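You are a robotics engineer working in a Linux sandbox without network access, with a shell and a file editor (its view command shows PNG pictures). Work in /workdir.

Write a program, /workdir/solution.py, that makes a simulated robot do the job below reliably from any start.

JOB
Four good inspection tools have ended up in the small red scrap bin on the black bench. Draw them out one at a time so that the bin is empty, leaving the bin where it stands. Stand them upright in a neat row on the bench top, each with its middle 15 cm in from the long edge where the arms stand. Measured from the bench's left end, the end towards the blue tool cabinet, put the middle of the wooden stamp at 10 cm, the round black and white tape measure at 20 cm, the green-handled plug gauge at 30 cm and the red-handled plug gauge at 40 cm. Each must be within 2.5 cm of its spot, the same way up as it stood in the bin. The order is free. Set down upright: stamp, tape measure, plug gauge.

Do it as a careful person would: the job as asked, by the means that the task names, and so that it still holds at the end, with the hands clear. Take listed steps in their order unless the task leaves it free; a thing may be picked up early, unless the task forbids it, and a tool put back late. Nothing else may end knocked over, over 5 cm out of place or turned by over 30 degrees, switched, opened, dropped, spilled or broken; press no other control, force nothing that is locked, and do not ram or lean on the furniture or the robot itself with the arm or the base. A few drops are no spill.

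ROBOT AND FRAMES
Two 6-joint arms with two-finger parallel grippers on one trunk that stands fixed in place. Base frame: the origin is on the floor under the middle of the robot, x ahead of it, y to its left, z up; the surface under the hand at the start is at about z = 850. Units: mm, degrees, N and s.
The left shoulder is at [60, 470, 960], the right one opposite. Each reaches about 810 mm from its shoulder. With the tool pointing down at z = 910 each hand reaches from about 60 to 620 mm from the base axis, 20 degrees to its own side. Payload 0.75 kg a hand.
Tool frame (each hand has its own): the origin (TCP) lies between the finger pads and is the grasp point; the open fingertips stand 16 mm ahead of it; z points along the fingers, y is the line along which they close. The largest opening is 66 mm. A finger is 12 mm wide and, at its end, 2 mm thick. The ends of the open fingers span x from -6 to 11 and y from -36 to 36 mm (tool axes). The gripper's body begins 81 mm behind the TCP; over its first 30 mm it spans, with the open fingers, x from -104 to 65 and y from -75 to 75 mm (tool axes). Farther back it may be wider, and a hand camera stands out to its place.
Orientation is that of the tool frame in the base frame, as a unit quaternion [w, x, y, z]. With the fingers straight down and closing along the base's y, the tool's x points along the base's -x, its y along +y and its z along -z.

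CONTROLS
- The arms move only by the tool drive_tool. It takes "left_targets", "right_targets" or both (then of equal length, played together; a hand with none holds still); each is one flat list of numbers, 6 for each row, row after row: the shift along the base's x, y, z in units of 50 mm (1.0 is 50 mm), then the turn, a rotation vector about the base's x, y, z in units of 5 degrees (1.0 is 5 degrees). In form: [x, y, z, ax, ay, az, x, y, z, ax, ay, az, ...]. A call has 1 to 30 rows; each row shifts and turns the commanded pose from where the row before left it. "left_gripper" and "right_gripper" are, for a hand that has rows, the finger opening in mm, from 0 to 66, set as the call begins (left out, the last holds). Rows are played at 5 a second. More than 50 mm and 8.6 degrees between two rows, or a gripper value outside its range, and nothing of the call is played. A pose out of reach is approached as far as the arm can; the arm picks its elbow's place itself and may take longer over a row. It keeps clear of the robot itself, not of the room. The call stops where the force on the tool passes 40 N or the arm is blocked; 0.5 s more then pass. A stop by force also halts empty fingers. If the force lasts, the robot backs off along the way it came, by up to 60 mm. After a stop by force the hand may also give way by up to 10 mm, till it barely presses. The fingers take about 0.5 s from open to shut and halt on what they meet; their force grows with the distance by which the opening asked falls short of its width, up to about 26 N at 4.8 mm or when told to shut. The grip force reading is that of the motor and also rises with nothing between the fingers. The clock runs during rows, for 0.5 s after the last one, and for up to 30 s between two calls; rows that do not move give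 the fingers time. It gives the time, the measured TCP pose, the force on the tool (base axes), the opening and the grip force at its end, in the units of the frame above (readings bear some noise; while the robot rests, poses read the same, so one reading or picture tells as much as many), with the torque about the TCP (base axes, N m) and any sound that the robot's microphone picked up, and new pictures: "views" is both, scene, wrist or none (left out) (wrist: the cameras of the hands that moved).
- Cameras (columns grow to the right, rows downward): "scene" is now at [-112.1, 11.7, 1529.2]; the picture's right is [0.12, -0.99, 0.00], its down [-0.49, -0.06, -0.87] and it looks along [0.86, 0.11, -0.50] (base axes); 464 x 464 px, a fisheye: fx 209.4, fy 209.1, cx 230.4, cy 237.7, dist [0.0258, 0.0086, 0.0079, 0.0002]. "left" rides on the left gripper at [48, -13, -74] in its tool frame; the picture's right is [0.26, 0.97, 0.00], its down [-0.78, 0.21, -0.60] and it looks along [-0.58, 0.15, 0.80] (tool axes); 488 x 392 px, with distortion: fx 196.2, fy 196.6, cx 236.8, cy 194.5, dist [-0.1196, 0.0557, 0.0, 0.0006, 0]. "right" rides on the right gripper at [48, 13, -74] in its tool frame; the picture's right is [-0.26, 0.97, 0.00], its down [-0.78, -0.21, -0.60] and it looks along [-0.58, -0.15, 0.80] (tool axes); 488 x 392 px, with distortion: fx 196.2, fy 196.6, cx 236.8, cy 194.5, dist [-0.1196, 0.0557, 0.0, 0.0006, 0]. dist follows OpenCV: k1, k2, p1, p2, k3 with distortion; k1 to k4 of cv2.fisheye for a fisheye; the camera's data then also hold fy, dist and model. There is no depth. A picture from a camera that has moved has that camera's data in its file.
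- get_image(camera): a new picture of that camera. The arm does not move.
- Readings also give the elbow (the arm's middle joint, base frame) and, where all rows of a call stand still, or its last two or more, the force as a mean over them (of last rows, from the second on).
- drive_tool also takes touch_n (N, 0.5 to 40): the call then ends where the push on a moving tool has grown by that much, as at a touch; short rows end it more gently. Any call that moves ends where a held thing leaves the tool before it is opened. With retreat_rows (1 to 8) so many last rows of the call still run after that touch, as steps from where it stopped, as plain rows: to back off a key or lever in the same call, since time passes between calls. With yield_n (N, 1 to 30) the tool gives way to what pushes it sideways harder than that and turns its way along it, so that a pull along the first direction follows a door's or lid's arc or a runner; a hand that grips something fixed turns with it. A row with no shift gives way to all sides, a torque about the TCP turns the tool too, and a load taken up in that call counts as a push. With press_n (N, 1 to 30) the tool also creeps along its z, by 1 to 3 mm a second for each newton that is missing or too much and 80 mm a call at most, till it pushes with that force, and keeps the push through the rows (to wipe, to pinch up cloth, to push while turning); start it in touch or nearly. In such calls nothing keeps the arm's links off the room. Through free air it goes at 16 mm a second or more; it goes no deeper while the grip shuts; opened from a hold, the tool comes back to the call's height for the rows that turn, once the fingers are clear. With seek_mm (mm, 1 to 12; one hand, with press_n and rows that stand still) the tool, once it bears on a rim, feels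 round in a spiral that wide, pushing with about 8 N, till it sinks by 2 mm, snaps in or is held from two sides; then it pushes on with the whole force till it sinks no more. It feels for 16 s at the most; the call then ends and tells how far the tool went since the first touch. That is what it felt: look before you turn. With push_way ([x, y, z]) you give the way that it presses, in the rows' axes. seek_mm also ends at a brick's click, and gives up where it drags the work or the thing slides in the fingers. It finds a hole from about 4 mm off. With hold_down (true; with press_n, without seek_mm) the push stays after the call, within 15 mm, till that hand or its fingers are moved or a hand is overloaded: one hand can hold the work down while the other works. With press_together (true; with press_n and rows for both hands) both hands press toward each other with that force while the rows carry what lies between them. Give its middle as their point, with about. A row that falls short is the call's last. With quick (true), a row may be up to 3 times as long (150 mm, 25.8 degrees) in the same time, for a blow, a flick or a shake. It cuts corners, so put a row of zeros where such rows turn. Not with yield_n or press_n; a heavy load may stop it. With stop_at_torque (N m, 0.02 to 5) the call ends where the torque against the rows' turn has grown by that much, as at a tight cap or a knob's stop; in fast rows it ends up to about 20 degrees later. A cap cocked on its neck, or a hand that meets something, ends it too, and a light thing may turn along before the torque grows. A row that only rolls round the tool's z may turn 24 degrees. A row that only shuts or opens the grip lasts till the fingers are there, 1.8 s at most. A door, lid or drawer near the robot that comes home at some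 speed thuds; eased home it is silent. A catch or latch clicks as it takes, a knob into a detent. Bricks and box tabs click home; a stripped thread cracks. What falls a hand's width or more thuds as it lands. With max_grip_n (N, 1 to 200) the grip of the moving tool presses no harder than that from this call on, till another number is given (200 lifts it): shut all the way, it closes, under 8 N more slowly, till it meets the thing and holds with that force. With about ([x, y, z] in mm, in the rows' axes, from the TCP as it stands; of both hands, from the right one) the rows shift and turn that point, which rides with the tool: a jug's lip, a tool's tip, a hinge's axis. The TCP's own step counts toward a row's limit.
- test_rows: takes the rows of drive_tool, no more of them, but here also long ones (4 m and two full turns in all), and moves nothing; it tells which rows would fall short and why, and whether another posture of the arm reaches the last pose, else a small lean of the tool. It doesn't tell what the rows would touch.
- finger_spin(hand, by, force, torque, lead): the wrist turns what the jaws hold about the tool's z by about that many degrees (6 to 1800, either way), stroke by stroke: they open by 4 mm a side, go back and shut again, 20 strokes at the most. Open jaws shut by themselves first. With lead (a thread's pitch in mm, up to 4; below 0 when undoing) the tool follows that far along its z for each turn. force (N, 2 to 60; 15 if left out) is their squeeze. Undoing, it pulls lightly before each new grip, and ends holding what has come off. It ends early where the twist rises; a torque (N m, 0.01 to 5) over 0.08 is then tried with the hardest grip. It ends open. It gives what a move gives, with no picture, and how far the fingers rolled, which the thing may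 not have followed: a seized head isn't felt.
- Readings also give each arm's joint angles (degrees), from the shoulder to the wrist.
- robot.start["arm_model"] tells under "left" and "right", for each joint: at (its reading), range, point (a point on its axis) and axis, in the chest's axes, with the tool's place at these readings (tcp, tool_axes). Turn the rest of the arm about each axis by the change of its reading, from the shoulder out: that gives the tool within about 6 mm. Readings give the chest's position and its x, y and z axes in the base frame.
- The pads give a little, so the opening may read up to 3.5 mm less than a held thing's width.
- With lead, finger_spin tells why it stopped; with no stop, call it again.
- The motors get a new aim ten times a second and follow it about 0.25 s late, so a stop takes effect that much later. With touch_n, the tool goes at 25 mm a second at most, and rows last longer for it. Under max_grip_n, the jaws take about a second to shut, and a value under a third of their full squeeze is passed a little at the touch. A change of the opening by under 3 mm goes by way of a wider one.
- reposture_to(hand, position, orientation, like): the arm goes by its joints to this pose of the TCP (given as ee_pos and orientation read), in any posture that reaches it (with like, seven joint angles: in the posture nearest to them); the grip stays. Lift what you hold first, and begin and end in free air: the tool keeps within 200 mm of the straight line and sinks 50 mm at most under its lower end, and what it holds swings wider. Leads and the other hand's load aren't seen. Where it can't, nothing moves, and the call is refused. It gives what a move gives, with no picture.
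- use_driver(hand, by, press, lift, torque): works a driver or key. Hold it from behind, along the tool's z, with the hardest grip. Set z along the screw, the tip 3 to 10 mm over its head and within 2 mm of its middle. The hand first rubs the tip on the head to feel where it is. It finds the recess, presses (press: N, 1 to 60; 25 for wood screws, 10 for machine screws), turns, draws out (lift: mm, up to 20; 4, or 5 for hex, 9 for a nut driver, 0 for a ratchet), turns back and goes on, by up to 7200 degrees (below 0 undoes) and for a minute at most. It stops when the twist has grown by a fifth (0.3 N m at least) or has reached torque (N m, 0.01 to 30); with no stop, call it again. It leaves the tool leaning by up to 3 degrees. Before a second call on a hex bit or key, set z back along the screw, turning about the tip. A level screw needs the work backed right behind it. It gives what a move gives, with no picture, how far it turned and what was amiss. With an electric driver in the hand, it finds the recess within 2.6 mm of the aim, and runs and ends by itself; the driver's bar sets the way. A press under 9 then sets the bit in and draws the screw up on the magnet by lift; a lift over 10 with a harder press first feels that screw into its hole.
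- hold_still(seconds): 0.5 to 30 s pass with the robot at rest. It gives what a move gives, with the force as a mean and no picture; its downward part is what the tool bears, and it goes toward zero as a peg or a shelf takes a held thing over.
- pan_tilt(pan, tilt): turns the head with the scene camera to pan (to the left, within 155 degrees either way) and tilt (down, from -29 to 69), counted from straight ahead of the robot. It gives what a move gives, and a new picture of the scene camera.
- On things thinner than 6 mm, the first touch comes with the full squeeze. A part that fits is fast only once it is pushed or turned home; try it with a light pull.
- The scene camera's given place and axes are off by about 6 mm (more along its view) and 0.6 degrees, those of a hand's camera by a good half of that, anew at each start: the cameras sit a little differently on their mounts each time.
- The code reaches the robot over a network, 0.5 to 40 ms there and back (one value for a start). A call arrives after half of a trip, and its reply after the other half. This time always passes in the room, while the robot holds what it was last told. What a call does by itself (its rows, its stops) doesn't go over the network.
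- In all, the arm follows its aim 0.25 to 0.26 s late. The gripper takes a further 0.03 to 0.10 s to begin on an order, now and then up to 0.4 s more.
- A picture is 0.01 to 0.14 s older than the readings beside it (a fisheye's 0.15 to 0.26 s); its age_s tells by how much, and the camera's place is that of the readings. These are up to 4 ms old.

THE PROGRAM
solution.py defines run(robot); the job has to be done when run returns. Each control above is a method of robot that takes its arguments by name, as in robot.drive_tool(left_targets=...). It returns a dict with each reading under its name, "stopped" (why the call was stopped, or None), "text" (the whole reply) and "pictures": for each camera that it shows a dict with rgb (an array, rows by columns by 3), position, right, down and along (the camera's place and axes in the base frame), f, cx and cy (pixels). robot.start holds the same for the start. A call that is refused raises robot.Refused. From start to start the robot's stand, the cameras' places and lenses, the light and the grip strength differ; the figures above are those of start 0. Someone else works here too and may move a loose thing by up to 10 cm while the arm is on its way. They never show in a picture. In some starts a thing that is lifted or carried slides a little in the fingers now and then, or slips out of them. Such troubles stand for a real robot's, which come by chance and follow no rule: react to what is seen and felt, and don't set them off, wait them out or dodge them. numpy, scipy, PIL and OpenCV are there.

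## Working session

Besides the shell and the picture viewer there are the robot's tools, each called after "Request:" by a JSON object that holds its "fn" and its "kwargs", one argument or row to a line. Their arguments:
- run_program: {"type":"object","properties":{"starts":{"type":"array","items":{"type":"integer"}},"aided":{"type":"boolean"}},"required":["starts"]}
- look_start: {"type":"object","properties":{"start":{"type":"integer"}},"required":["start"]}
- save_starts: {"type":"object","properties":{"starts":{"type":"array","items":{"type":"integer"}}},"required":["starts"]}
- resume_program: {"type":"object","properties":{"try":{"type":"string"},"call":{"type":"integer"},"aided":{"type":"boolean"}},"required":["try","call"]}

Start 0 reads:
time_s: 0.0
left_ee_pos: [336.8, 110.6, 1050.2]
left_orientation: [-0.002, 0.0, 1.0, 0.005]
left_wrist_force: [1.4, -0.9, -0.6]
left_wrist_torque: [0.04, 0.0, -0.01]
left_finger_gap: 66.1
left_grasp_force: 0.1
left_joint angles: [52.4, 19.7, 0.0, 64.9, 0.0, 96.0, 52.4]
left_elbow: [156.1, 345.1, 1222.1]
right_ee_pos: [318.7, -153.6, 1051.0]
right_orientation: [-0.004, -0.001, 1.0, -0.004]
right_wrist_force: [0.6, -0.9, -0.3]
right_wrist_torque: [-0.02, 0.06, 0.01]
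right_finger_gap: 66.1
right_grasp_force: 0.1
right_joint angles: [50.7, 10.1, 0.0, 78.8, 0.0, 91.8, 50.6]
right_elbow: [130.0, -384.1, 1245.1]
chest position: [0.2, 0.0, 960.0]
chest axes: [[1.0, 0.0, 0.0], [0.0, 1.0, 0.0], [0.0, 0.0, 1.0]]
head pan, tilt: [7.0, 29.7]
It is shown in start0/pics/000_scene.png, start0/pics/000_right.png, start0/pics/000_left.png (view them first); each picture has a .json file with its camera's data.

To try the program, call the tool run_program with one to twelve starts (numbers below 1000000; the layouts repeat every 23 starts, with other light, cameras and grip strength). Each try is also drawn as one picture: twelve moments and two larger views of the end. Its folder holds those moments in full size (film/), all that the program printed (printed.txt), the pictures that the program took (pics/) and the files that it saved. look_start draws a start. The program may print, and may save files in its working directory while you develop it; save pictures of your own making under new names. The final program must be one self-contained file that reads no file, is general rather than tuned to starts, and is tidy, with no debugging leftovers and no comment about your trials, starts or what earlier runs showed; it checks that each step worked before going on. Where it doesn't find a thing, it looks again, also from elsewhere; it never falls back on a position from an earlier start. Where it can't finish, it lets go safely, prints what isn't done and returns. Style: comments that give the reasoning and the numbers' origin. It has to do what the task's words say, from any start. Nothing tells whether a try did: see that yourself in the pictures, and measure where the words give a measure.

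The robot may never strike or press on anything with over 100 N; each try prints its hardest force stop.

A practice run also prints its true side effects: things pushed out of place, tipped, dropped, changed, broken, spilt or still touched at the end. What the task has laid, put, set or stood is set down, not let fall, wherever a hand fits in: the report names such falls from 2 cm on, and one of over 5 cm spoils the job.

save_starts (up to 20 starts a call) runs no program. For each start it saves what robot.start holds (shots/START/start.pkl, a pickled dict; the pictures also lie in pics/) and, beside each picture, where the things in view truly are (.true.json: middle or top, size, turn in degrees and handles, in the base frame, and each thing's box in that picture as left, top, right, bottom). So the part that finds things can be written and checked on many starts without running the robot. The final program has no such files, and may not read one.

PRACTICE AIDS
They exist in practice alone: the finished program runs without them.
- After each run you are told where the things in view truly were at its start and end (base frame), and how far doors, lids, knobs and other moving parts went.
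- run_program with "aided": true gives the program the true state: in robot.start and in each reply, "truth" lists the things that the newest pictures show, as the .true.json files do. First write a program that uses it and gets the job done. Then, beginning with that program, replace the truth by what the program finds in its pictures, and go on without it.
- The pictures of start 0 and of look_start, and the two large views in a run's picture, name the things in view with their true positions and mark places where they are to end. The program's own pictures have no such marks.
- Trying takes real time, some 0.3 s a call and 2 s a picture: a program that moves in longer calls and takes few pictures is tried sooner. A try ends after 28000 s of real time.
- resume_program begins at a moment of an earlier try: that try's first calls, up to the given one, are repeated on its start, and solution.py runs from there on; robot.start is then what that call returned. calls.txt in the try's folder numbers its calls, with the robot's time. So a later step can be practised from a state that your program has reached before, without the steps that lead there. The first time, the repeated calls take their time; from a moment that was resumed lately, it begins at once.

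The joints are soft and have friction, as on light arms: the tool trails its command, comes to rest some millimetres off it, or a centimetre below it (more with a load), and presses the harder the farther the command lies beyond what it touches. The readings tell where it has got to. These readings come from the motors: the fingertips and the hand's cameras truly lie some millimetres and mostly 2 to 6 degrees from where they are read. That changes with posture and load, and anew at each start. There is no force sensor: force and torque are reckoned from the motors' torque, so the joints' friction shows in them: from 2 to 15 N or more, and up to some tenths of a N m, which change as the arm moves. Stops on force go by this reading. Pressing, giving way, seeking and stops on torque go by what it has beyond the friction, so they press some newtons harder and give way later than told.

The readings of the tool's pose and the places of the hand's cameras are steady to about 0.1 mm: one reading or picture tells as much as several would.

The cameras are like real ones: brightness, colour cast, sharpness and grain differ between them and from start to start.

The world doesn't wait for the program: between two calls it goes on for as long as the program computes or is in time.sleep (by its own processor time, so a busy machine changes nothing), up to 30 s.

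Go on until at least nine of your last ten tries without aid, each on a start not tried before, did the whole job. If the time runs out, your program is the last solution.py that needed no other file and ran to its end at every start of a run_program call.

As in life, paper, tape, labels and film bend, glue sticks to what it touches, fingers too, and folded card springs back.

```bash
cd /workdir; ls -laR . | head -50; for f in start0/pics/*.json; do echo $f; cat $f; echo; done; nproc; free -g; python3 -c "import cv2, scipy, numpy; print(cv2.__version__, scipy.__version__, numpy.__version__)"; pip list 2>/dev/null
```

```text
.:
total 16
drwxr-xr-x  4 agent agent 4096 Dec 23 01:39 .
drwxr-xr-x 22 root  root  4096 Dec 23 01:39 ..
drwxr-xr-x  2 agent agent 4096 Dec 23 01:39 pics
drwxr-xr-x  3 agent agent 4096 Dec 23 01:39 start0

./pics:
total 8
drwxr-xr-x 2 agent agent 4096 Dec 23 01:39 .
drwxr-xr-x 4 agent agent 4096 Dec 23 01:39 ..

./start0:
total 12
drwxr-xr-x 3 agent agent 4096 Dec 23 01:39 .
drwxr-xr-x 4 agent agent 4096 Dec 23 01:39 ..
drwxr-xr-x 2 agent agent 4096 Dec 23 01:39 pics

./start0/pics:
total 820
drwxr-xr-x 2 agent agent   4096 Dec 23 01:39 .
drwxr-xr-x 3 agent agent   4096 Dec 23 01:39 ..
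-rw-r--r-- 1 agent agent    266 Jan  1  1970 000_left.json
-rw-r--r-- 1 agent agent 234549 Jan  1  1970 000_left.png
-rw-r--r-- 1 agent agent    271 Jan  1  1970 000_right.json
-rw-r--r-- 1 agent agent 252123 Jan  1  1970 000_right.png
-rw-r--r-- 1 agent agent    271 Jan  1  1970 000_scene.json
-rw-r--r-- 1 agent agent 327041 Jan  1  1970 000_scene.png
start0/pics/000_left.json
{"position": [288.6, 96.5, 1124.8], "right": [-0.255, 0.9669, 0.0102], "down": [0.778, 0.1989, 0.596], "along": [0.5743, 0.1599, -0.803], "f": 196.2, "cx": 236.8, "cy": 194.5, "fy": 196.6, "dist": [-0.1196, 0.0557, 0.0, 0.0006, 0], "model": "radial", "age_s": 0.119}
start0/pics/000_right.json
{"position": [270.7, -139.2, 1125.9], "right": [0.2557, 0.9667, -0.01], "down": [0.7786, -0.1998, 0.5948], "along": [0.573, -0.1599, -0.8038], "f": 196.2, "cx": 236.8, "cy": 194.5, "fy": 196.6, "dist": [-0.1196, 0.0557, 0.0, 0.0006, 0], "model": "radial", "age_s": 0.108}
start0/pics/000_scene.json
{"position": [-112.1, 11.7, 1529.2], "right": [0.1225, -0.9925, 0.0], "down": [-0.4922, -0.0608, -0.8684], "along": [0.8618, 0.1064, -0.4959], "f": 209.4, "cx": 230.4, "cy": 237.7, "fy": 209.1, "dist": [0.0258, 0.0086, 0.0079, 0.0002], "model": "fisheye", "age_s": 0.175}
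2
               total        used        free      shared  buff/cache   available
Mem:               3           0           3           0           0           3
Swap:              0           0           0
4.12.0 1.16.1 2.3.5
```

View /workdir/start0/pics/000_scene.png

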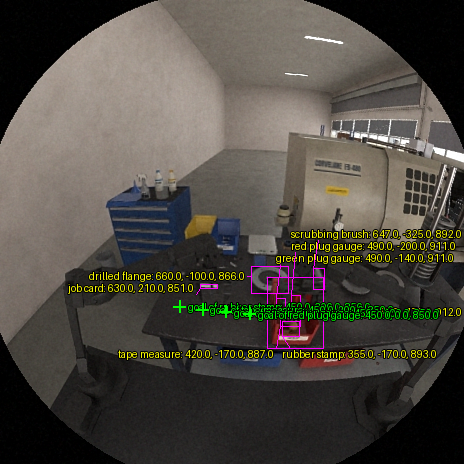

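View /workdir/start0/pics/000_right.png

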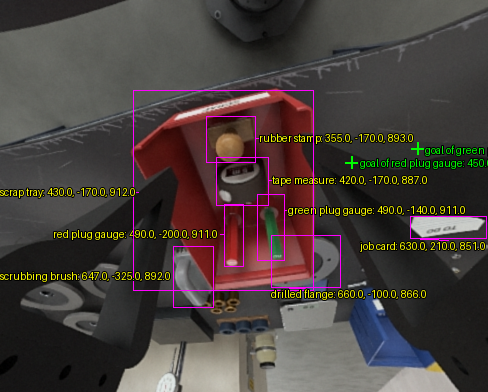

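View /workdir/start0/pics/000_left.png

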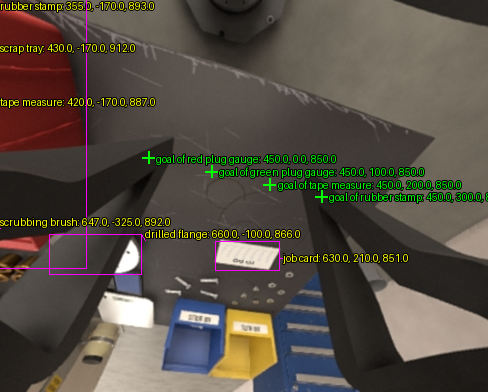

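Request:
{"fn": "save_starts", "kwargs": {
  "starts": [0,1,2,3,4,5,6,7,8,9,10,11,12,13,14,15,16,17,18,19]
}}

```text
shots/0: start.pkl, pics/000_scene.true.json, pics/000_right.true.json, pics/000_left.true.json
shots/1: start.pkl, pics/000_scene.true.json, pics/000_right.true.json, pics/000_left.true.json
shots/2: start.pkl, pics/000_scene.true.json, pics/000_right.true.json, pics/000_left.true.json
shots/3: start.pkl, pics/000_scene.true.json, pics/000_right.true.json, pics/000_left.true.json
shots/4: start.pkl, pics/000_scene.true.json, pics/000_right.true.json, pics/000_left.true.json
shots/5: start.pkl, pics/000_scene.true.json, pics/000_right.true.json, pics/000_left.true.json
shots/6: start.pkl, pics/000_scene.true.json, pics/000_right.true.json, pics/000_left.true.json
shots/7: start.pkl, pics/000_scene.true.json, pics/000_right.true.json, pics/000_left.true.json
shots/8: start.pkl, pics/000_scene.true.json, pics/000_right.true.json, pics/000_left.true.json
shots/9: start.pkl, pics/000_scene.true.json, pics/000_right.true.json, pics/000_left.true.json
shots/10: start.pkl, pics/000_scene.true.json, pics/000_right.true.json, pics/000_left.true.json
shots/11: start.pkl, pics/000_scene.true.json, pics/000_right.true.json, pics/000_left.true.json
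shots/12: start.pkl, pics/000_scene.true.json, pics/000_right.true.json, pics/000_left.true.json
shots/13: start.pkl, pics/000_scene.true.json, pics/000_right.true.json, pics/000_left.true.json
shots/14: start.pkl, pics/000_scene.true.json, pics/000_right.true.json, pics/000_left.true.json
shots/15: start.pkl, pics/000_scene.true.json, pics/000_right.true.json, pics/000_left.true.json
shots/16: start.pkl, pics/000_scene.true.json, pics/000_right.true.json, pics/000_left.true.json
shots/17: start.pkl, pics/000_scene.true.json, pics/000_right.true.json, pics/000_left.true.json
shots/18: start.pkl, pics/000_scene.true.json, pics/000_right.true.json, pics/000_left.true.json
shots/19: start.pkl, pics/000_scene.true.json, pics/000_right.true.json, pics/000_left.true.json
```

Request:
{"fn": "save_starts", "kwargs": {
  "starts": [20,21,22,23,24,25,26,27,28,29,30,31,32,33,34,35,36,37,38,39]
}}

```text
shots/20: start.pkl, pics/000_scene.true.json, pics/000_right.true.json, pics/000_left.true.json
shots/21: start.pkl, pics/000_scene.true.json, pics/000_right.true.json, pics/000_left.true.json
shots/22: start.pkl, pics/000_scene.true.json, pics/000_right.true.json, pics/000_left.true.json
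shots/23: start.pkl, pics/000_scene.true.json, pics/000_right.true.json, pics/000_left.true.json
shots/24: start.pkl, pics/000_scene.true.json, pics/000_right.true.json, pics/000_left.true.json
shots/25: start.pkl, pics/000_scene.true.json, pics/000_right.true.json, pics/000_left.true.json
shots/26: start.pkl, pics/000_scene.true.json, pics/000_right.true.json, pics/000_left.true.json
shots/27: start.pkl, pics/000_scene.true.json, pics/000_right.true.json, pics/000_left.true.json
shots/28: start.pkl, pics/000_scene.true.json, pics/000_right.true.json, pics/000_left.true.json
shots/29: start.pkl, pics/000_scene.true.json, pics/000_right.true.json, pics/000_left.true.json
shots/30: start.pkl, pics/000_scene.true.json, pics/000_right.true.json, pics/000_left.true.json
shots/31: start.pkl, pics/000_scene.true.json, pics/000_right.true.json, pics/000_left.true.json
shots/32: start.pkl, pics/000_scene.true.json, pics/000_right.true.json, pics/000_left.true.json
shots/33: start.pkl, pics/000_scene.true.json, pics/000_right.true.json, pics/000_left.true.json
shots/34: start.pkl, pics/000_scene.true.json, pics/000_right.true.json, pics/000_left.true.json
shots/35: start.pkl, pics/000_scene.true.json, pics/000_right.true.json, pics/000_left.true.json
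shots/36: start.pkl, pics/000_scene.true.json, pics/000_right.true.json, pics/000_left.true.json
shots/37: start.pkl, pics/000_scene.true.json, pics/000_right.true.json, pics/000_left.true.json
shots/38: start.pkl, pics/000_scene.true.json, pics/000_right.true.json, pics/000_left.true.json
shots/39: start.pkl, pics/000_scene.true.json, pics/000_right.true.json, pics/000_left.true.json
```

```bash
cd /workdir; ls -R shots/0; cat shots/0/pics/000_scene.true.json; echo; cat shots/0/pics/000_right.true.json; python3 -c "
import pickle,pprint
d=pickle.load(open('shots/0/start.pkl','rb'))
for k,v in d.items():
    if k=='pictures':
        for c,p in v.items(): print(c,{a:(b if a!='rgb' else b.shape) for a,b in p.items()})
    else: print(k,':',v)
"
```

```text
shots/0:
pics
start.pkl

shots/0/pics:
000_left.json
000_left.png
000_left.true.json
000_right.json
000_right.png
000_right.true.json
000_scene.json
000_scene.png
000_scene.true.json
{"time_s": 0.0, "things": [{"name": "rubber stamp", "centre": [355.0, -170.0, 893.0], "size": [62.0, 32.0, 78.0], "yaw": -90.0, "tilt": 0, "foot_top_z": [854.0, 932.0], "handles": [[355.0, -170.0, 915.0]], "box": [282, 321, 299, 336]}, {"name": "bench front strip", "top": [425.0, -450.0, 850.0], "size": [1600.0, 240.0], "yaw": -90.0}, {"name": "tape measure", "centre": [420.0, -170.0, 887.0], "size": [72.0, 32.0, 67.0], "yaw": -90.0, "tilt": 1, "foot_top_z": [854.0, 921.0], "box": [280, 308, 300, 326]}, {"name": "green plug gauge", "centre": [490.0, -140.0, 911.0], "size": [30.0, 30.0, 115.0], "yaw": -90.0, "tilt": 0, "foot_top_z": [854.0, 969.0], "box": [276, 298, 285, 311]}, {"name": "red plug gauge", "centre": [490.0, -200.0, 911.0], "size": [30.0, 30.0, 115.0], "yaw": -90.0, "tilt": 0, "foot_top_z": [854.0, 969.0], "box": [291, 295, 300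, 310]}, {"name": "scrap tray", "centre": [430.0, -170.0, 912.0], "size": [150.0, 235.0, 125.0], "yaw": -90.0, "tilt": 0, "foot_top_z": [850.0, 975.0], "handles": [[316.0, -170.0, 915.0]], "box": [267, 277, 323, 348]}, {"name": "job card", "centre": [630.0, 210.0, 851.0], "size": [127.0, 76.0, 2.0], "yaw": -87.0, "tilt": 0, "foot_top_z": [850.0, 852.0], "box": [200, 284, 217, 288]}, {"name": "drilled flange", "centre": [660.0, -100.0, 866.0], "size": [180.0, 180.0, 32.0], "yaw": -145.0, "tilt": 0, "foot_top_z": [850.0, 882.0], "box": [251, 266, 288, 293]}, {"name": "scrubbing brush", "centre": [647.0, -325.0, 892.0], "size": [163.0, 63.0, 84.0], "yaw": 0.0, "tilt": 0, "foot_top_z": [850.0, 934.0], "handles": [[637.0, -325.0, 925.0]], "box": [313, 268, 324, 289]}]}
{"time_s": 0.0, "things": [{"name": "rubber stamp", "centre": [355.0, -170.0, 893.0], "size": [62.0, 32.0, 78.0], "yaw": -90.0, "tilt": 0, "foot_top_z": [854.0, 932.0], "handles": [[355.0, -170.0, 915.0]], "box": [206, 116, 255, 162]}, {"name": "bench front strip", "top": [425.0, -450.0, 850.0], "size": [1600.0, 240.0], "yaw": -90.0}, {"name": "tape measure", "centre": [420.0, -170.0, 887.0], "size": [72.0, 32.0, 67.0], "yaw": -90.0, "tilt": 1, "foot_top_z": [854.0, 921.0], "box": [216, 157, 268, 205]}, {"name": "green plug gauge", "centre": [490.0, -140.0, 911.0], "size": [30.0, 30.0, 115.0], "yaw": -90.0, "tilt": 0, "foot_top_z": [854.0, 969.0], "box": [257, 194, 284, 260]}, {"name": "red plug gauge", "centre": [490.0, -200.0, 911.0], "size": [30.0, 30.0, 115.0], "yaw": -90.0, "tilt": 0, "foot_top_z": [854.0, 969.0], "box": [224, 204, 243, 266]}, {"name": "scrap tray", "centre": [430.0, -170.0, 912.0], "size": [150.0, 235.0, 125.0], "yaw": -90.0, "tilt": 0, "foot_top_z": [850.0, 975.0], "handles": [[316.0, -170.0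, 915.0]], "box": [133, 90, 313, 290]}, {"name": "job card", "centre": [630.0, 210.0, 851.0], "size": [127.0, 76.0, 2.0], "yaw": -87.0, "tilt": 0, "foot_top_z": [850.0, 852.0], "box": [410, 216, 486, 238]}, {"name": "drilled flange", "centre": [660.0, -100.0, 866.0], "size": [180.0, 180.0, 32.0], "yaw": -145.0, "tilt": 0, "foot_top_z": [850.0, 882.0], "box": [271, 235, 340, 287]}, {"name": "scrubbing brush", "centre": [647.0, -325.0, 892.0], "size": [163.0, 63.0, 84.0], "yaw": 0.0, "tilt": 0, "foot_top_z": [850.0, 934.0], "handles": [[637.0, -325.0, 925.0]], "box": [173, 246, 213, 307]}]}stopped : None
text : time_s: 0.0
left_ee_pos: [336.8, 110.6, 1050.2]
left_orientation: [-0.002, 0.0, 1.0, 0.005]
left_wrist_force: [1.4, -0.9, -0.6]
left_wrist_torque: [0.04, 0.0, -0.01]
left_finger_gap: 66.1
left_grasp_force: 0.1
left_joint angles: [52.4, 19.7, 0.0, 64.9, 0.0, 96.0, 52.4]
left_elbow: [156.1, 345.1, 1222.1]
right_ee_pos: [318.7, -153.6, 1051.0]
right_orientation: [-0.004, -0.001, 1.0, -0.004]
right_wrist_force: [0.6, -0.9, -0.3]
right_wrist_torque: [-0.02, 0.06, 0.01]
right_finger_gap: 66.1
right_grasp_force: 0.1
right_joint angles: [50.7, 10.1, 0.0, 78.8, 0.0, 91.8, 50.6]
right_elbow: [130.0, -384.1, 1245.1]
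chest position: [0.2, 0.0, 960.0]
chest axes: [[1.0, 0.0, 0.0], [0.0, 1.0, 0.0], [0.0, 0.0, 1.0]]
head pan, tilt: [7.0, 29.7]
time_s : 0.0
left_ee_pos : [336.8, 110.6, 1050.2]
left_orientation : [-0.002, 0.0, 1.0, 0.005]
left_wrist_force : [1.4, -0.9, -0.6]
left_wrist_torque : [0.04, 0.0, -0.01]
left_finger_gap : 66.1
left_grasp_force : 0.1
left_joint angles : [52.4, 19.7, 0.0, 64.9, 0.0, 96.0, 52.4]
left_elbow : [156.1, 345.1, 1222.1]
right_ee_pos : [318.7, -153.6, 1051.0]
right_orientation : [-0.004, -0.001, 1.0, -0.004]
right_wrist_force : [0.6, -0.9, -0.3]
right_wrist_torque : [-0.02, 0.06, 0.01]
right_finger_gap : 66.1
right_grasp_force : 0.1
right_joint angles : [50.7, 10.1, 0.0, 78.8, 0.0, 91.8, 50.6]
right_elbow : [130.0, -384.1, 1245.1]
chest position : [0.2, 0.0, 960.0]
chest axes : [[1.0, 0.0, 0.0], [0.0, 1.0, 0.0], [0.0, 0.0, 1.0]]
head pan, tilt : [7.0, 29.7]
scene {'position': array([-112.1,   11.7, 1529.2]), 'right': array([ 0.1225, -0.9925,  0.    ]), 'down': array([-0.4922, -0.0608, -0.8684]), 'along': array([ 0.8618,  0.1064, -0.4959]), 'f': 209.4, 'cx': 230.4, 'cy': 237.7, 'fy': 209.1, 'dist': array([0.0258, 0.0086, 0.0079, 0.0002]), 'model': 'fisheye', 'age_s': 0.175, 'rgb': (464, 464, 3)}
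right {'position': array([ 270.7, -139.2, 1125.9]), 'right': array([ 0.2557,  0.9667, -0.01  ]), 'down': array([ 0.7786, -0.1998,  0.5948]), 'along': array([ 0.573 , -0.1599, -0.8038]), 'f': 196.2, 'cx': 236.8, 'cy': 194.5, 'fy': 196.6, 'dist': array([-0.1196,  0.0557,  0.    ,  0.0006,  0.    ]), 'model': 'radial', 'age_s': 0.108, 'rgb': (392, 488, 3)}
left {'position': array([ 288.6,   96.5, 1124.8]), 'right': array([-0.255 ,  0.9669,  0.0102]), 'down': array([0.778 , 0.1989, 0.596 ]), 'along': array([ 0.5743,  0.1599, -0.803 ]), 'f': 196.2, 'cx': 236.8, 'cy': 194.5, 'fy': 196.6, 'dist': array([-0.1196,  0.0557,  0.    ,  0.0006,  0.    ]), 'model': 'radial', 'age_s': 0.119, 'rgb': (392, 488, 3)}
arm_model : {'left': {'at': [52.41, 19.73, 0.0, 64.94, -0.05, 96.0, 52.4], 'range': [[-175.0, 175.0], [-104.0, 70.0], [0.0, 0.0], [2.0, 178.0], [-175.0, 175.0], [-105.0, 126.0], [-175.0, 175.0]], 'point': [[60.0, 470.0, -48.0], [60.0, 470.0, 0.0], [60.0, 470.0, 0.0], [156.0, 345.3, 262.3], [277.4, 187.5, 280.8], [338.2, 108.6, 290.1], [337.5, 109.6, 185.4]], 'axis': [[0.0, 0.0, -1.0], [0.7924, 0.61, 0.0], [0.0, 0.0, 0.0], [0.7924, 0.61, 0.0], [-0.6073, 0.789, -0.0928], [0.7924, 0.61, 0.0009], [0.0065, -0.0098, 0.9999]], 'slides': [False, False, False, False, False, False, False], 'tcp': [336.9, 110.6, 90.4], 'tool_axes': [[-1.0, -0.0007, 0.0057], [-0.0006, 1.0, 0.0098], [-0.0057, 0.0098, -0.9999]]}, 'right': {'at': [50.72, 10.08, 0.0, 78.8, 0.02, 91.8, 50.57], 'range': [[-175.0, 175.0], [-104.0, 70.0], [0.0, 0.0], [2.0, 178.0], [-175.0, 175.0], [-105.0, 126.0], [-175.0, 175.0]], 'point': [[60.0, -470.0, -48.1], [60.0, -470.0, 0.0], [60.0, -470.0, 0.0], [130.4, -384.0, 284.9], [256.9, -229.2, 288.9], [320.2, -151.8, 290.8], [319.4, -152.7, 186.1]], 'axis': [[0.0, 0.0, 1.0], [-0.7741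, 0.633, 0.0], [0.0, 0.0, 0.0], [-0.7741, 0.633, 0.0], [0.6329, 0.774, 0.0195], [-0.7741, 0.633, 0.0004], [-0.0078, -0.009, -0.9999]], 'slides': [False, False, False, False, False, False, False], 'tcp': [318.7, -153.6, 91.1], 'tool_axes': [[-1.0, -0.0018, 0.0071], [-0.0019, 1.0, -0.009], [-0.007, -0.009, -0.9999]]}}
```

```bash
cd /workdir; cat > common.py <<'E'
import pickle, json, numpy as np, cv2
def load(s): return pickle.load(open(f'shots/{s}/start.pkl','rb'))
def truth(s):
    T={}
    for c in ('scene','left','right'):
        for t in json.load(open(f'shots/{s}/pics/000_{c}.true.json'))['things']: T.setdefault(t['name'],t)
    return T
def sheet(ims,cols,name,scale=1):
    ims=[cv2.resize(i,None,fx=scale,fy=scale,interpolation=cv2.INTER_CUBIC) for i in ims]
    h=max(i.shape[0] for i in ims); w=max(i.shape[1] for i in ims)
    rows=(len(ims)+cols-1)//cols
    out=np.zeros((rows*h,cols*w,3),np.uint8)
    for k,i in enumerate(ims): out[k//cols*h:k//cols*h+i.shape[0],k%cols*w:k%cols*w+i.shape[1]]=i
    cv2.imwrite(name,out[:,:,::-1])
E
mkdir -p v; python3 -c "
from common import *
for s in range(40):
    d=load(s);T=truth(s)
    print(s,d['left_ee_pos'],d['right_ee_pos'],d['head pan, tilt'],d['chest position'], d['pictures']['scene']['position'])
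    print('    ',' | '.join(f\"{n[:6]} {T[n].get('centre',T[n].get('top'))} {T[n]['yaw']}\" for n in ['bench front strip','scrap tray','rubber stamp','tape measure','green plug gauge','red plug gauge'] if n in T).replace('.0',''))
    print('    ',[ (n,T[n]['size']) for n in T if s==0 or n not in truth(0) or T[n]['size']!=truth(0)[n]['size']])
sheet([load(s)['pictures']['scene']['rgb'] for s in range(12)],4,'v/a.png')
sheet([load(s)['pictures']['right']['rgb'] for s in range(12)],4,'v/b.png')
sheet([load(s)['pictures']['left']['rgb'] for s in range(12)],4,'v/c.png')
"
```

```text
0 [336.8, 110.6, 1050.2] [318.7, -153.6, 1051.0] [7.0, 29.7] [0.2, 0.0, 960.0] [-112.1   11.7 1529.2]
     bench  [425, -450, 850] -90 | scrap  [430, -170, 912] -90 | rubber [355, -170, 893] -90 | tape m [420, -170, 887] -90 | green  [490, -140, 911] -90 | red pl [490, -200, 911] -90
     [('rubber stamp', [62.0, 32.0, 78.0]), ('bench front strip', [1600.0, 240.0]), ('tape measure', [72.0, 32.0, 67.0]), ('green plug gauge', [30.0, 30.0, 115.0]), ('red plug gauge', [30.0, 30.0, 115.0]), ('scrap tray', [150.0, 235.0, 125.0]), ('job card', [127.0, 76.0, 2.0]), ('drilled flange', [180.0, 180.0, 32.0]), ('scrubbing brush', [163.0, 63.0, 84.0])]
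1 [323.6, 144.3, 1050.5] [329.1, -129.6, 1050.8] [1.5, 68.8] [-0.1, -0.0, 960.2] [-149.     1.5 1474.7]
     bench  [325, -450, 850] -90 | scrap  [330, -170, 912] -90 | rubber [255, -170, 893] -90 | tape m [320, -170, 887] -90 | green  [390, -140, 911] -90 | red pl [390, -200, 911] -90
     [('bolt', [46.0, 16.0, 14.0]), ('ink pad', [110.0, 144.0, 16.0]), ('bronze bush', [36.0, 36.0, 28.0])]
2 [325.7, 140.9, 1050.8] [270.9, -103.8, 1075.2] [0.1, 65.8] [-0.2, -0.1, 960.0] [-1.4490e+02  2.0000e-01  1.4779e+03]
     bench  [375, -450, 850] -90 | scrap  [380, -170, 912] -90 | rubber [305, -170, 893] -90 | tape m [370, -170, 887] -90 | green  [440, -140, 911] -90 | red pl [440, -200, 911] -90
     [('bolt', [46.0, 16.0, 14.0])]
3 [274.8, 92.6, 1072.7] [363.5, -207.1, 1051.4] [-6.9, 40.8] [-0.1, 0.1, 959.8] [-118.8  -10.8 1511.2]
     bench  [425, -450, 850] -90 | scrap  [430, -170, 912] -90 | rubber [355, -170, 893] -90 | tape m [420, -170, 887] -90 | green  [490, -140, 911] -90 | red pl [490, -200, 911] -90
     []
4 [323.4, 144.5, 1050.9] [361.6, -210.6, 1051.6] [11.0, 64.7] [0.1, -0.1, 959.9] [-144.6   12.2 1479. ]
     bench  [325, -450, 850] -90 | scrap  [330, -170, 912] -90 | rubber [255, -170, 893] -90 | tape m [320, -170, 887] -90 | green  [390, -140, 911] -90 | red pl [390, -200, 911] -90
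     [('washer', [19.0, 19.0, 2.0]), ('bolt', [46.0, 16.0, 14.0]), ('bronze bush', [36.0, 36.0, 28.0]), ('ink pad', [110.0, 144.0, 16.0])]
5 [335.5, 113.6, 1050.0] [311.4, -168.7, 1073.8] [-12.0, 31.2] [-0.0, 0.0, 959.9] [-114.2  -19.8 1526.8]
     bench  [375, -450, 850] -90 | scrap  [380, -170, 912] -90 | rubber [305, -170, 893] -90 | tape m [370, -170, 887] -90 | green  [440, -140, 911] -90 | red pl [440, -200, 911] -90
     [('bolt', [46.0, 16.0, 14.0])]
6 [270.8, 104.4, 1109.0] [310.7, -170.9, 1051.7] [22.8, 29.0] [-0.1, -0.0, 959.9] [-118.6   37.2 1530.3]
     bench  [425, -450, 850] -90 | scrap  [430, -170, 912] -90 | rubber [355, -170, 893] -90 | tape m [420, -170, 887] -90 | green  [490, -140, 911] -90 | red pl [490, -200, 911] -90
     []
7 [328.8, 132.3, 1051.1] [313.0, -166.0, 1051.3] [-1.6, 57.2] [-0.1, -0.1, 959.9] [-134.1   -2.  1488. ]
     bench  [325, -450, 850] -90 | scrap  [330, -170, 912] -90 | rubber [255, -170, 893] -90 | tape m [320, -170, 887] -90 | green  [390, -140, 911] -90 | red pl [390, -200, 911] -90
     [('bolt', [46.0, 16.0, 14.0]), ('bronze bush', [36.0, 36.0, 28.0])]
8 [260.2, 129.0, 1082.1] [268.6, -109.7, 1086.2] [2.4, 46.8] [0.1, 0.0, 959.9] [-123.3    3.5 1502.1]
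     bench  [375, -450, 850] -90 | scrap  [380, -170, 912] -90 | rubber [305, -170, 893] -90 | tape m [370, -170, 887] -90 | green  [440, -140, 911] -90 | red pl [440, -200, 911] -90
     []
9 [321.2, 150.1, 1050.9] [271.6, -102.0, 1093.4] [-11.3, 65.4] [-0.0, 0.0, 960.2] [-145.5  -12.2 1478.3]
     bench  [425, -450, 850] -90 | scrap  [430, -170, 912] -90 | rubber [355, -170, 893] -90 | tape m [420, -170, 887] -90 | green  [490, -140, 911] -90 | red pl [490, -200, 911] -90
     []
10 [317.2, 157.4, 1079.6] [266.1, -116.7, 1089.9] [10.9, 62.3] [-0.0, 0.1, 959.9] [-141.5   12.6 1481.8]
     bench  [325, -450, 850] -90 | scrap  [330, -170, 912] -90 | rubber [255, -170, 893] -90 | tape m [320, -170, 887] -90 | green  [390, -140, 911] -90 | red pl [390, -200, 911] -90
     [('bolt', [46.0, 16.0, 14.0]), ('washer', [19.0, 19.0, 2.0]), ('nut', [15.0, 13.0, 6.0])]
11 [276.8, 87.5, 1073.5] [263.0, -123.1, 1113.0] [22.6, 35.6] [0.1, 0.1, 960.0] [-121.6   35.6 1519.6]
     bench  [375, -450, 850] -90 | scrap  [380, -170, 912] -90 | rubber [305, -170, 893] -90 | tape m [370, -170, 887] -90 | green  [440, -140, 911] -90 | red pl [440, -200, 911] -90
     []
12 [271.9, 101.4, 1105.5] [322.0, -146.8, 1051.5] [-2.7, 62.5] [-0.2, -0.1, 959.9] [-140.6   -3.1 1481.5]
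     bench  [425, -450, 850] -90 | scrap  [430, -170, 912] -90 | rubber [355, -170, 893] -90 | tape m [420, -170, 887] -90 | green  [490, -140, 911] -90 | red pl [490, -200, 911] -90
     []
13 [316.9, 158.1, 1097.4] [309.4, -173.2, 1122.8] [-3.4, 45.0] [0.1, -0.1, 960.0] [-121.7   -5.  1504.9]
     bench  [325, -450, 850] -90 | scrap  [330, -170, 912] -90 | rubber [255, -170, 893] -90 | tape m [320, -170, 887] -90 | green  [390, -140, 911] -90 | red pl [390, -200, 911] -90
     [('bolt', [46.0, 16.0, 14.0])]
14 [328.9, 131.7, 1051.1] [310.2, -170.5, 1051.6] [-11.2, 43.7] [-0.0, -0.1, 960.1] [-122.1  -16.8 1506.8]
     bench  [375, -450, 850] -90 | scrap  [380, -170, 912] -90 | rubber [305, -170, 893] -90 | tape m [370, -170, 887] -90 | green  [440, -140, 911] -90 | red pl [440, -200, 911] -90
     [('bolt', [46.0, 16.0, 14.0]), ('nut', [15.0, 13.0, 6.0])]
15 [275.9, 89.5, 1086.9] [272.9, -97.1, 1072.2] [-2.9, 68.8] [0.1, 0.0, 960.0] [-149.    -3.  1474.7]
     bench  [325, -450, 850] -90 | scrap  [330, -170, 912] -90 | rubber [255, -170, 893] -90 | tape m [320, -170, 887] -90 | green  [390, -140, 911] -90 | red pl [390, -200, 911] -90
     [('bolt', [46.0, 16.0, 14.0])]
16 [336.9, 110.2, 1049.9] [312.2, -167.6, 1082.6] [9.7, 44.2] [-0.1, -0.2, 960.1] [-122.    14.5 1506. ]
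     bench  [375, -450, 850] -90 | scrap  [380, -170, 912] -90 | rubber [305, -170, 893] -90 | tape m [370, -170, 887] -90 | green  [440, -140, 911] -90 | red pl [440, -200, 911] -90
     [('bolt', [46.0, 16.0, 14.0])]
17 [337.3, 108.2, 1050.4] [309.5, -172.5, 1071.8] [-9.3, 32.0] [-0.0, -0.1, 960.0] [-113.7  -15.3 1525.4]
     bench  [375, -450, 850] -90 | scrap  [380, -170, 912] -90 | rubber [305, -170, 893] -90 | tape m [370, -170, 887] -90 | green  [440, -140, 911] -90 | red pl [440, -200, 911] -90
     [('bolt', [46.0, 16.0, 14.0])]
18 [323.2, 145.5, 1050.4] [318.7, -155.5, 1051.8] [-13.0, 62.9] [-0.2, 0.0, 960.1] [-142.8  -14.9 1481.1]
     bench  [375, -450, 850] -90 | scrap  [380, -170, 912] -90 | rubber [305, -170, 893] -90 | tape m [370, -170, 887] -90 | green  [440, -140, 911] -90 | red pl [440, -200, 911] -90
     [('bolt', [46.0, 16.0, 14.0])]
19 [317.3, 158.4, 1077.1] [323.8, -143.8, 1051.2] [-17.9, 61.0] [-0.0, -0.0, 960.0] [-142.   -21.  1483.3]
     bench  [375, -450, 850] -90 | scrap  [380, -170, 912] -90 | rubber [305, -170, 893] -90 | tape m [370, -170, 887] -90 | green  [440, -140, 911] -90 | red pl [440, -200, 911] -90
     [('bolt', [46.0, 16.0, 14.0])]
20 [278.0, 83.5, 1101.5] [261.2, -126.7, 1089.5] [-16.5, 54.2] [0.0, 0.2, 960.2] [-133.8  -21.7 1491.8]
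     bench  [375, -450, 850] -90 | scrap  [380, -170, 912] -90 | rubber [305, -170, 893] -90 | tape m [370, -170, 887] -90 | green  [440, -140, 911] -90 | red pl [440, -200, 911] -90
     []
21 [336.2, 111.9, 1050.0] [318.8, -154.2, 1051.1] [17.9, 37.4] [-0.1, 0.1, 960.0] [-120.1   28.1 1516.6]
     bench  [375, -450, 850] -90 | scrap  [380, -170, 912] -90 | rubber [305, -170, 893] -90 | tape m [370, -170, 887] -90 | green  [440, -140, 911] -90 | red pl [440, -200, 911] -90
     [('bolt', [46.0, 16.0, 14.0])]
22 [268.3, 111.4, 1077.1] [271.1, -102.3, 1085.8] [-11.5, 61.2] [-0.0, -0.0, 960.2] [-138.2  -14.  1479.1]
     bench  [375, -450, 850] -90 | scrap  [380, -170, 912] -90 | rubber [305, -170, 893] -90 | tape m [370, -170, 887] -90 | green  [440, -140, 911] -90 | red pl [440, -200, 911] -90
     []
23 [323.5, 144.9, 1050.8] [324.5, -141.0, 1050.6] [11.5, 46.7] [0.1, -0.1, 960.1] [-124.8   16.8 1502.4]
     bench  [425, -450, 850] -90 | scrap  [430, -170, 912] -90 | rubber [355, -170, 893] -90 | tape m [420, -170, 887] -90 | green  [490, -140, 911] -90 | red pl [490, -200, 911] -90
     [('washer', [19.0, 19.0, 2.0])]
24 [338.5, 104.7, 1049.8] [315.9, -158.8, 1051.2] [-16.9, 56.8] [-0.0, 0.2, 959.9] [-136.7  -21.3 1488.5]
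     bench  [325, -450, 850] -90 | scrap  [330, -170, 912] -90 | rubber [255, -170, 893] -90 | tape m [320, -170, 887] -90 | green  [390, -140, 911] -90 | red pl [390, -200, 911] -90
     [('bolt', [46.0, 16.0, 14.0]), ('bronze bush', [36.0, 36.0, 28.0])]
25 [278.1, 84.4, 1091.4] [318.3, -155.3, 1051.4] [-3.0, 44.0] [-0.1, -0.1, 959.9] [-120.8   -4.4 1506.5]
     bench  [375, -450, 850] -90 | scrap  [380, -170, 912] -90 | rubber [305, -170, 893] -90 | tape m [370, -170, 887] -90 | green  [440, -140, 911] -90 | red pl [440, -200, 911] -90
     []
26 [324.0, 142.7, 1050.3] [320.6, -150.2, 1051.2] [-17.1, 62.0] [-0.0, 0.1, 960.2] [-142.9  -19.8 1482.1]
     bench  [425, -450, 850] -90 | scrap  [430, -170, 912] -90 | rubber [355, -170, 893] -90 | tape m [420, -170, 887] -90 | green  [490, -140, 911] -90 | red pl [490, -200, 911] -90
     []
27 [265.0, 118.7, 1101.9] [327.7, -135.0, 1051.0] [-11.2, 68.8] [0.1, -0.1, 960.0] [-150.1  -11.3 1474.8]
     bench  [325, -450, 850] -90 | scrap  [330, -170, 912] -90 | rubber [255, -170, 893] -90 | tape m [320, -170, 887] -90 | green  [390, -140, 911] -90 | red pl [390, -200, 911] -90
     [('bronze bush', [36.0, 36.0, 28.0]), ('ink pad', [110.0, 144.0, 16.0])]
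28 [320.8, 151.0, 1050.7] [312.4, -167.0, 1051.3] [24.1, 55.0] [0.1, -0.0, 960.1] [-138.1   30.9 1490.9]
     bench  [375, -450, 850] -90 | scrap  [380, -170, 912] -90 | rubber [305, -170, 893] -90 | tape m [370, -170, 887] -90 | green  [440, -140, 911] -90 | red pl [440, -200, 911] -90
     [('bolt', [46.0, 16.0, 14.0])]
29 [262.5, 124.6, 1084.9] [274.7, -93.5, 1077.6] [25.2, 50.6] [0.2, 0.2, 960.1] [-134.4   34.2 1496.8]
     bench  [425, -450, 850] -90 | scrap  [430, -170, 912] -90 | rubber [355, -170, 893] -90 | tape m [420, -170, 887] -90 | green  [490, -140, 911] -90 | red pl [490, -200, 911] -90
     []
30 [263.0, 123.1, 1087.7] [328.1, -133.3, 1050.7] [26.8, 47.0] [0.0, 0.1, 960.0] [-132.3   37.8 1502. ]
     bench  [325, -450, 850] -90 | scrap  [330, -170, 912] -90 | rubber [255, -170, 893] -90 | tape m [320, -170, 887] -90 | green  [390, -140, 911] -90 | red pl [390, -200, 911] -90
     [('bronze bush', [36.0, 36.0, 28.0]), ('ink pad', [110.0, 144.0, 16.0]), ('bolt', [46.0, 16.0, 14.0])]
31 [325.2, 141.4, 1051.6] [260.9, -127.0, 1094.2] [20.7, 44.0] [-0.1, -0.1, 960.0] [-126.2   30.5 1506.5]
     bench  [375, -450, 850] -90 | scrap  [380, -170, 912] -90 | rubber [305, -170, 893] -90 | tape m [370, -170, 887] -90 | green  [440, -140, 911] -90 | red pl [440, -200, 911] -90
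     [('bolt', [46.0, 16.0, 14.0])]
32 [324.1, 143.8, 1050.7] [260.6, -127.5, 1086.8] [17.9, 35.9] [-0.0, 0.0, 960.0] [-119.2   28.4 1519.1]
     bench  [425, -450, 850] -90 | scrap  [430, -170, 912] -90 | rubber [355, -170, 893] -90 | tape m [420, -170, 887] -90 | green  [490, -140, 911] -90 | red pl [490, -200, 911] -90
     []
33 [327.9, 133.6, 1050.4] [334.1, -117.6, 1051.4] [9.3, 34.8] [0.1, 0.1, 960.0] [-115.2   15.1 1520.7]
     bench  [325, -450, 850] -90 | scrap  [330, -170, 912] -90 | rubber [255, -170, 893] -90 | tape m [320, -170, 887] -90 | green  [390, -140, 911] -90 | red pl [390, -200, 911] -90
     [('bolt', [46.0, 16.0, 14.0]), ('ink pad', [110.0, 144.0, 16.0]), ('nut', [15.0, 13.0, 6.0]), ('bronze bush', [36.0, 36.0, 28.0])]
34 [278.8, 80.9, 1050.3] [309.9, -172.0, 1113.5] [16.3, 61.5] [-0.1, 0.1, 959.9] [-142.    19.  1482.7]
     bench  [375, -450, 850] -90 | scrap  [380, -170, 912] -90 | rubber [305, -170, 893] -90 | tape m [370, -170, 887] -90 | green  [440, -140, 911] -90 | red pl [440, -200, 911] -90
     []
35 [326.0, 138.2, 1050.1] [269.3, -107.5, 1089.5] [10.3, 29.7] [-0.0, -0.0, 960.0] [-112.9   17.1 1529.3]
     bench  [425, -450, 850] -90 | scrap  [430, -170, 912] -90 | rubber [355, -170, 893] -90 | tape m [420, -170, 887] -90 | green  [490, -140, 911] -90 | red pl [490, -200, 911] -90
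     []
36 [325.5, 139.7, 1050.7] [312.2, -168.0, 1095.2] [23.1, 42.5] [0.1, -0.1, 960.0] [-126.5   34.4 1508.6]
     bench  [325, -450, 850] -90 | scrap  [330, -170, 912] -90 | rubber [255, -170, 893] -90 | tape m [320, -170, 887] -90 | green  [390, -140, 911] -90 | red pl [390, -200, 911] -90
     [('bolt', [46.0, 16.0, 14.0]), ('washer', [19.0, 19.0, 2.0]), ('nut', [15.0, 13.0, 6.0])]
37 [322.1, 147.6, 1051.3] [315.1, -161.0, 1050.9] [-1.4, 26.7] [-0.1, -0.0, 960.1] [-110.1   -2.4 1534.3]
     bench  [375, -450, 850] -90 | scrap  [380, -170, 912] -90 | rubber [305, -170, 893] -90 | tape m [370, -170, 887] -90 | green  [440, -140, 911] -90 | red pl [440, -200, 911] -90
     [('bolt', [46.0, 16.0, 14.0])]
38 [271.1, 102.9, 1080.3] [327.7, -133.7, 1051.3] [-13.3, 45.3] [0.0, 0.0, 960.0] [-124.1  -19.6 1504.4]
     bench  [325, -450, 850] -90 | scrap  [330, -170, 912] -90 | rubber [255, -170, 893] -90 | tape m [320, -170, 887] -90 | green  [390, -140, 911] -90 | red pl [390, -200, 911] -90
     [('bronze bush', [36.0, 36.0, 28.0]), ('ink pad', [110.0, 144.0, 16.0]), ('bolt', [46.0, 16.0, 14.0])]
39 [333.1, 121.1, 1050.2] [261.7, -125.7, 1077.8] [7.9, 48.9] [0.0, -0.1, 960.0] [-125.9   11.2 1499.2]
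     bench  [375, -450, 850] -90 | scrap  [380, -170, 912] -90 | rubber [305, -170, 893] -90 | tape m [370, -170, 887] -90 | green  [440, -140, 911] -90 | red pl [440, -200, 911] -90
     [('bolt', [46.0, 16.0, 14.0])]
```

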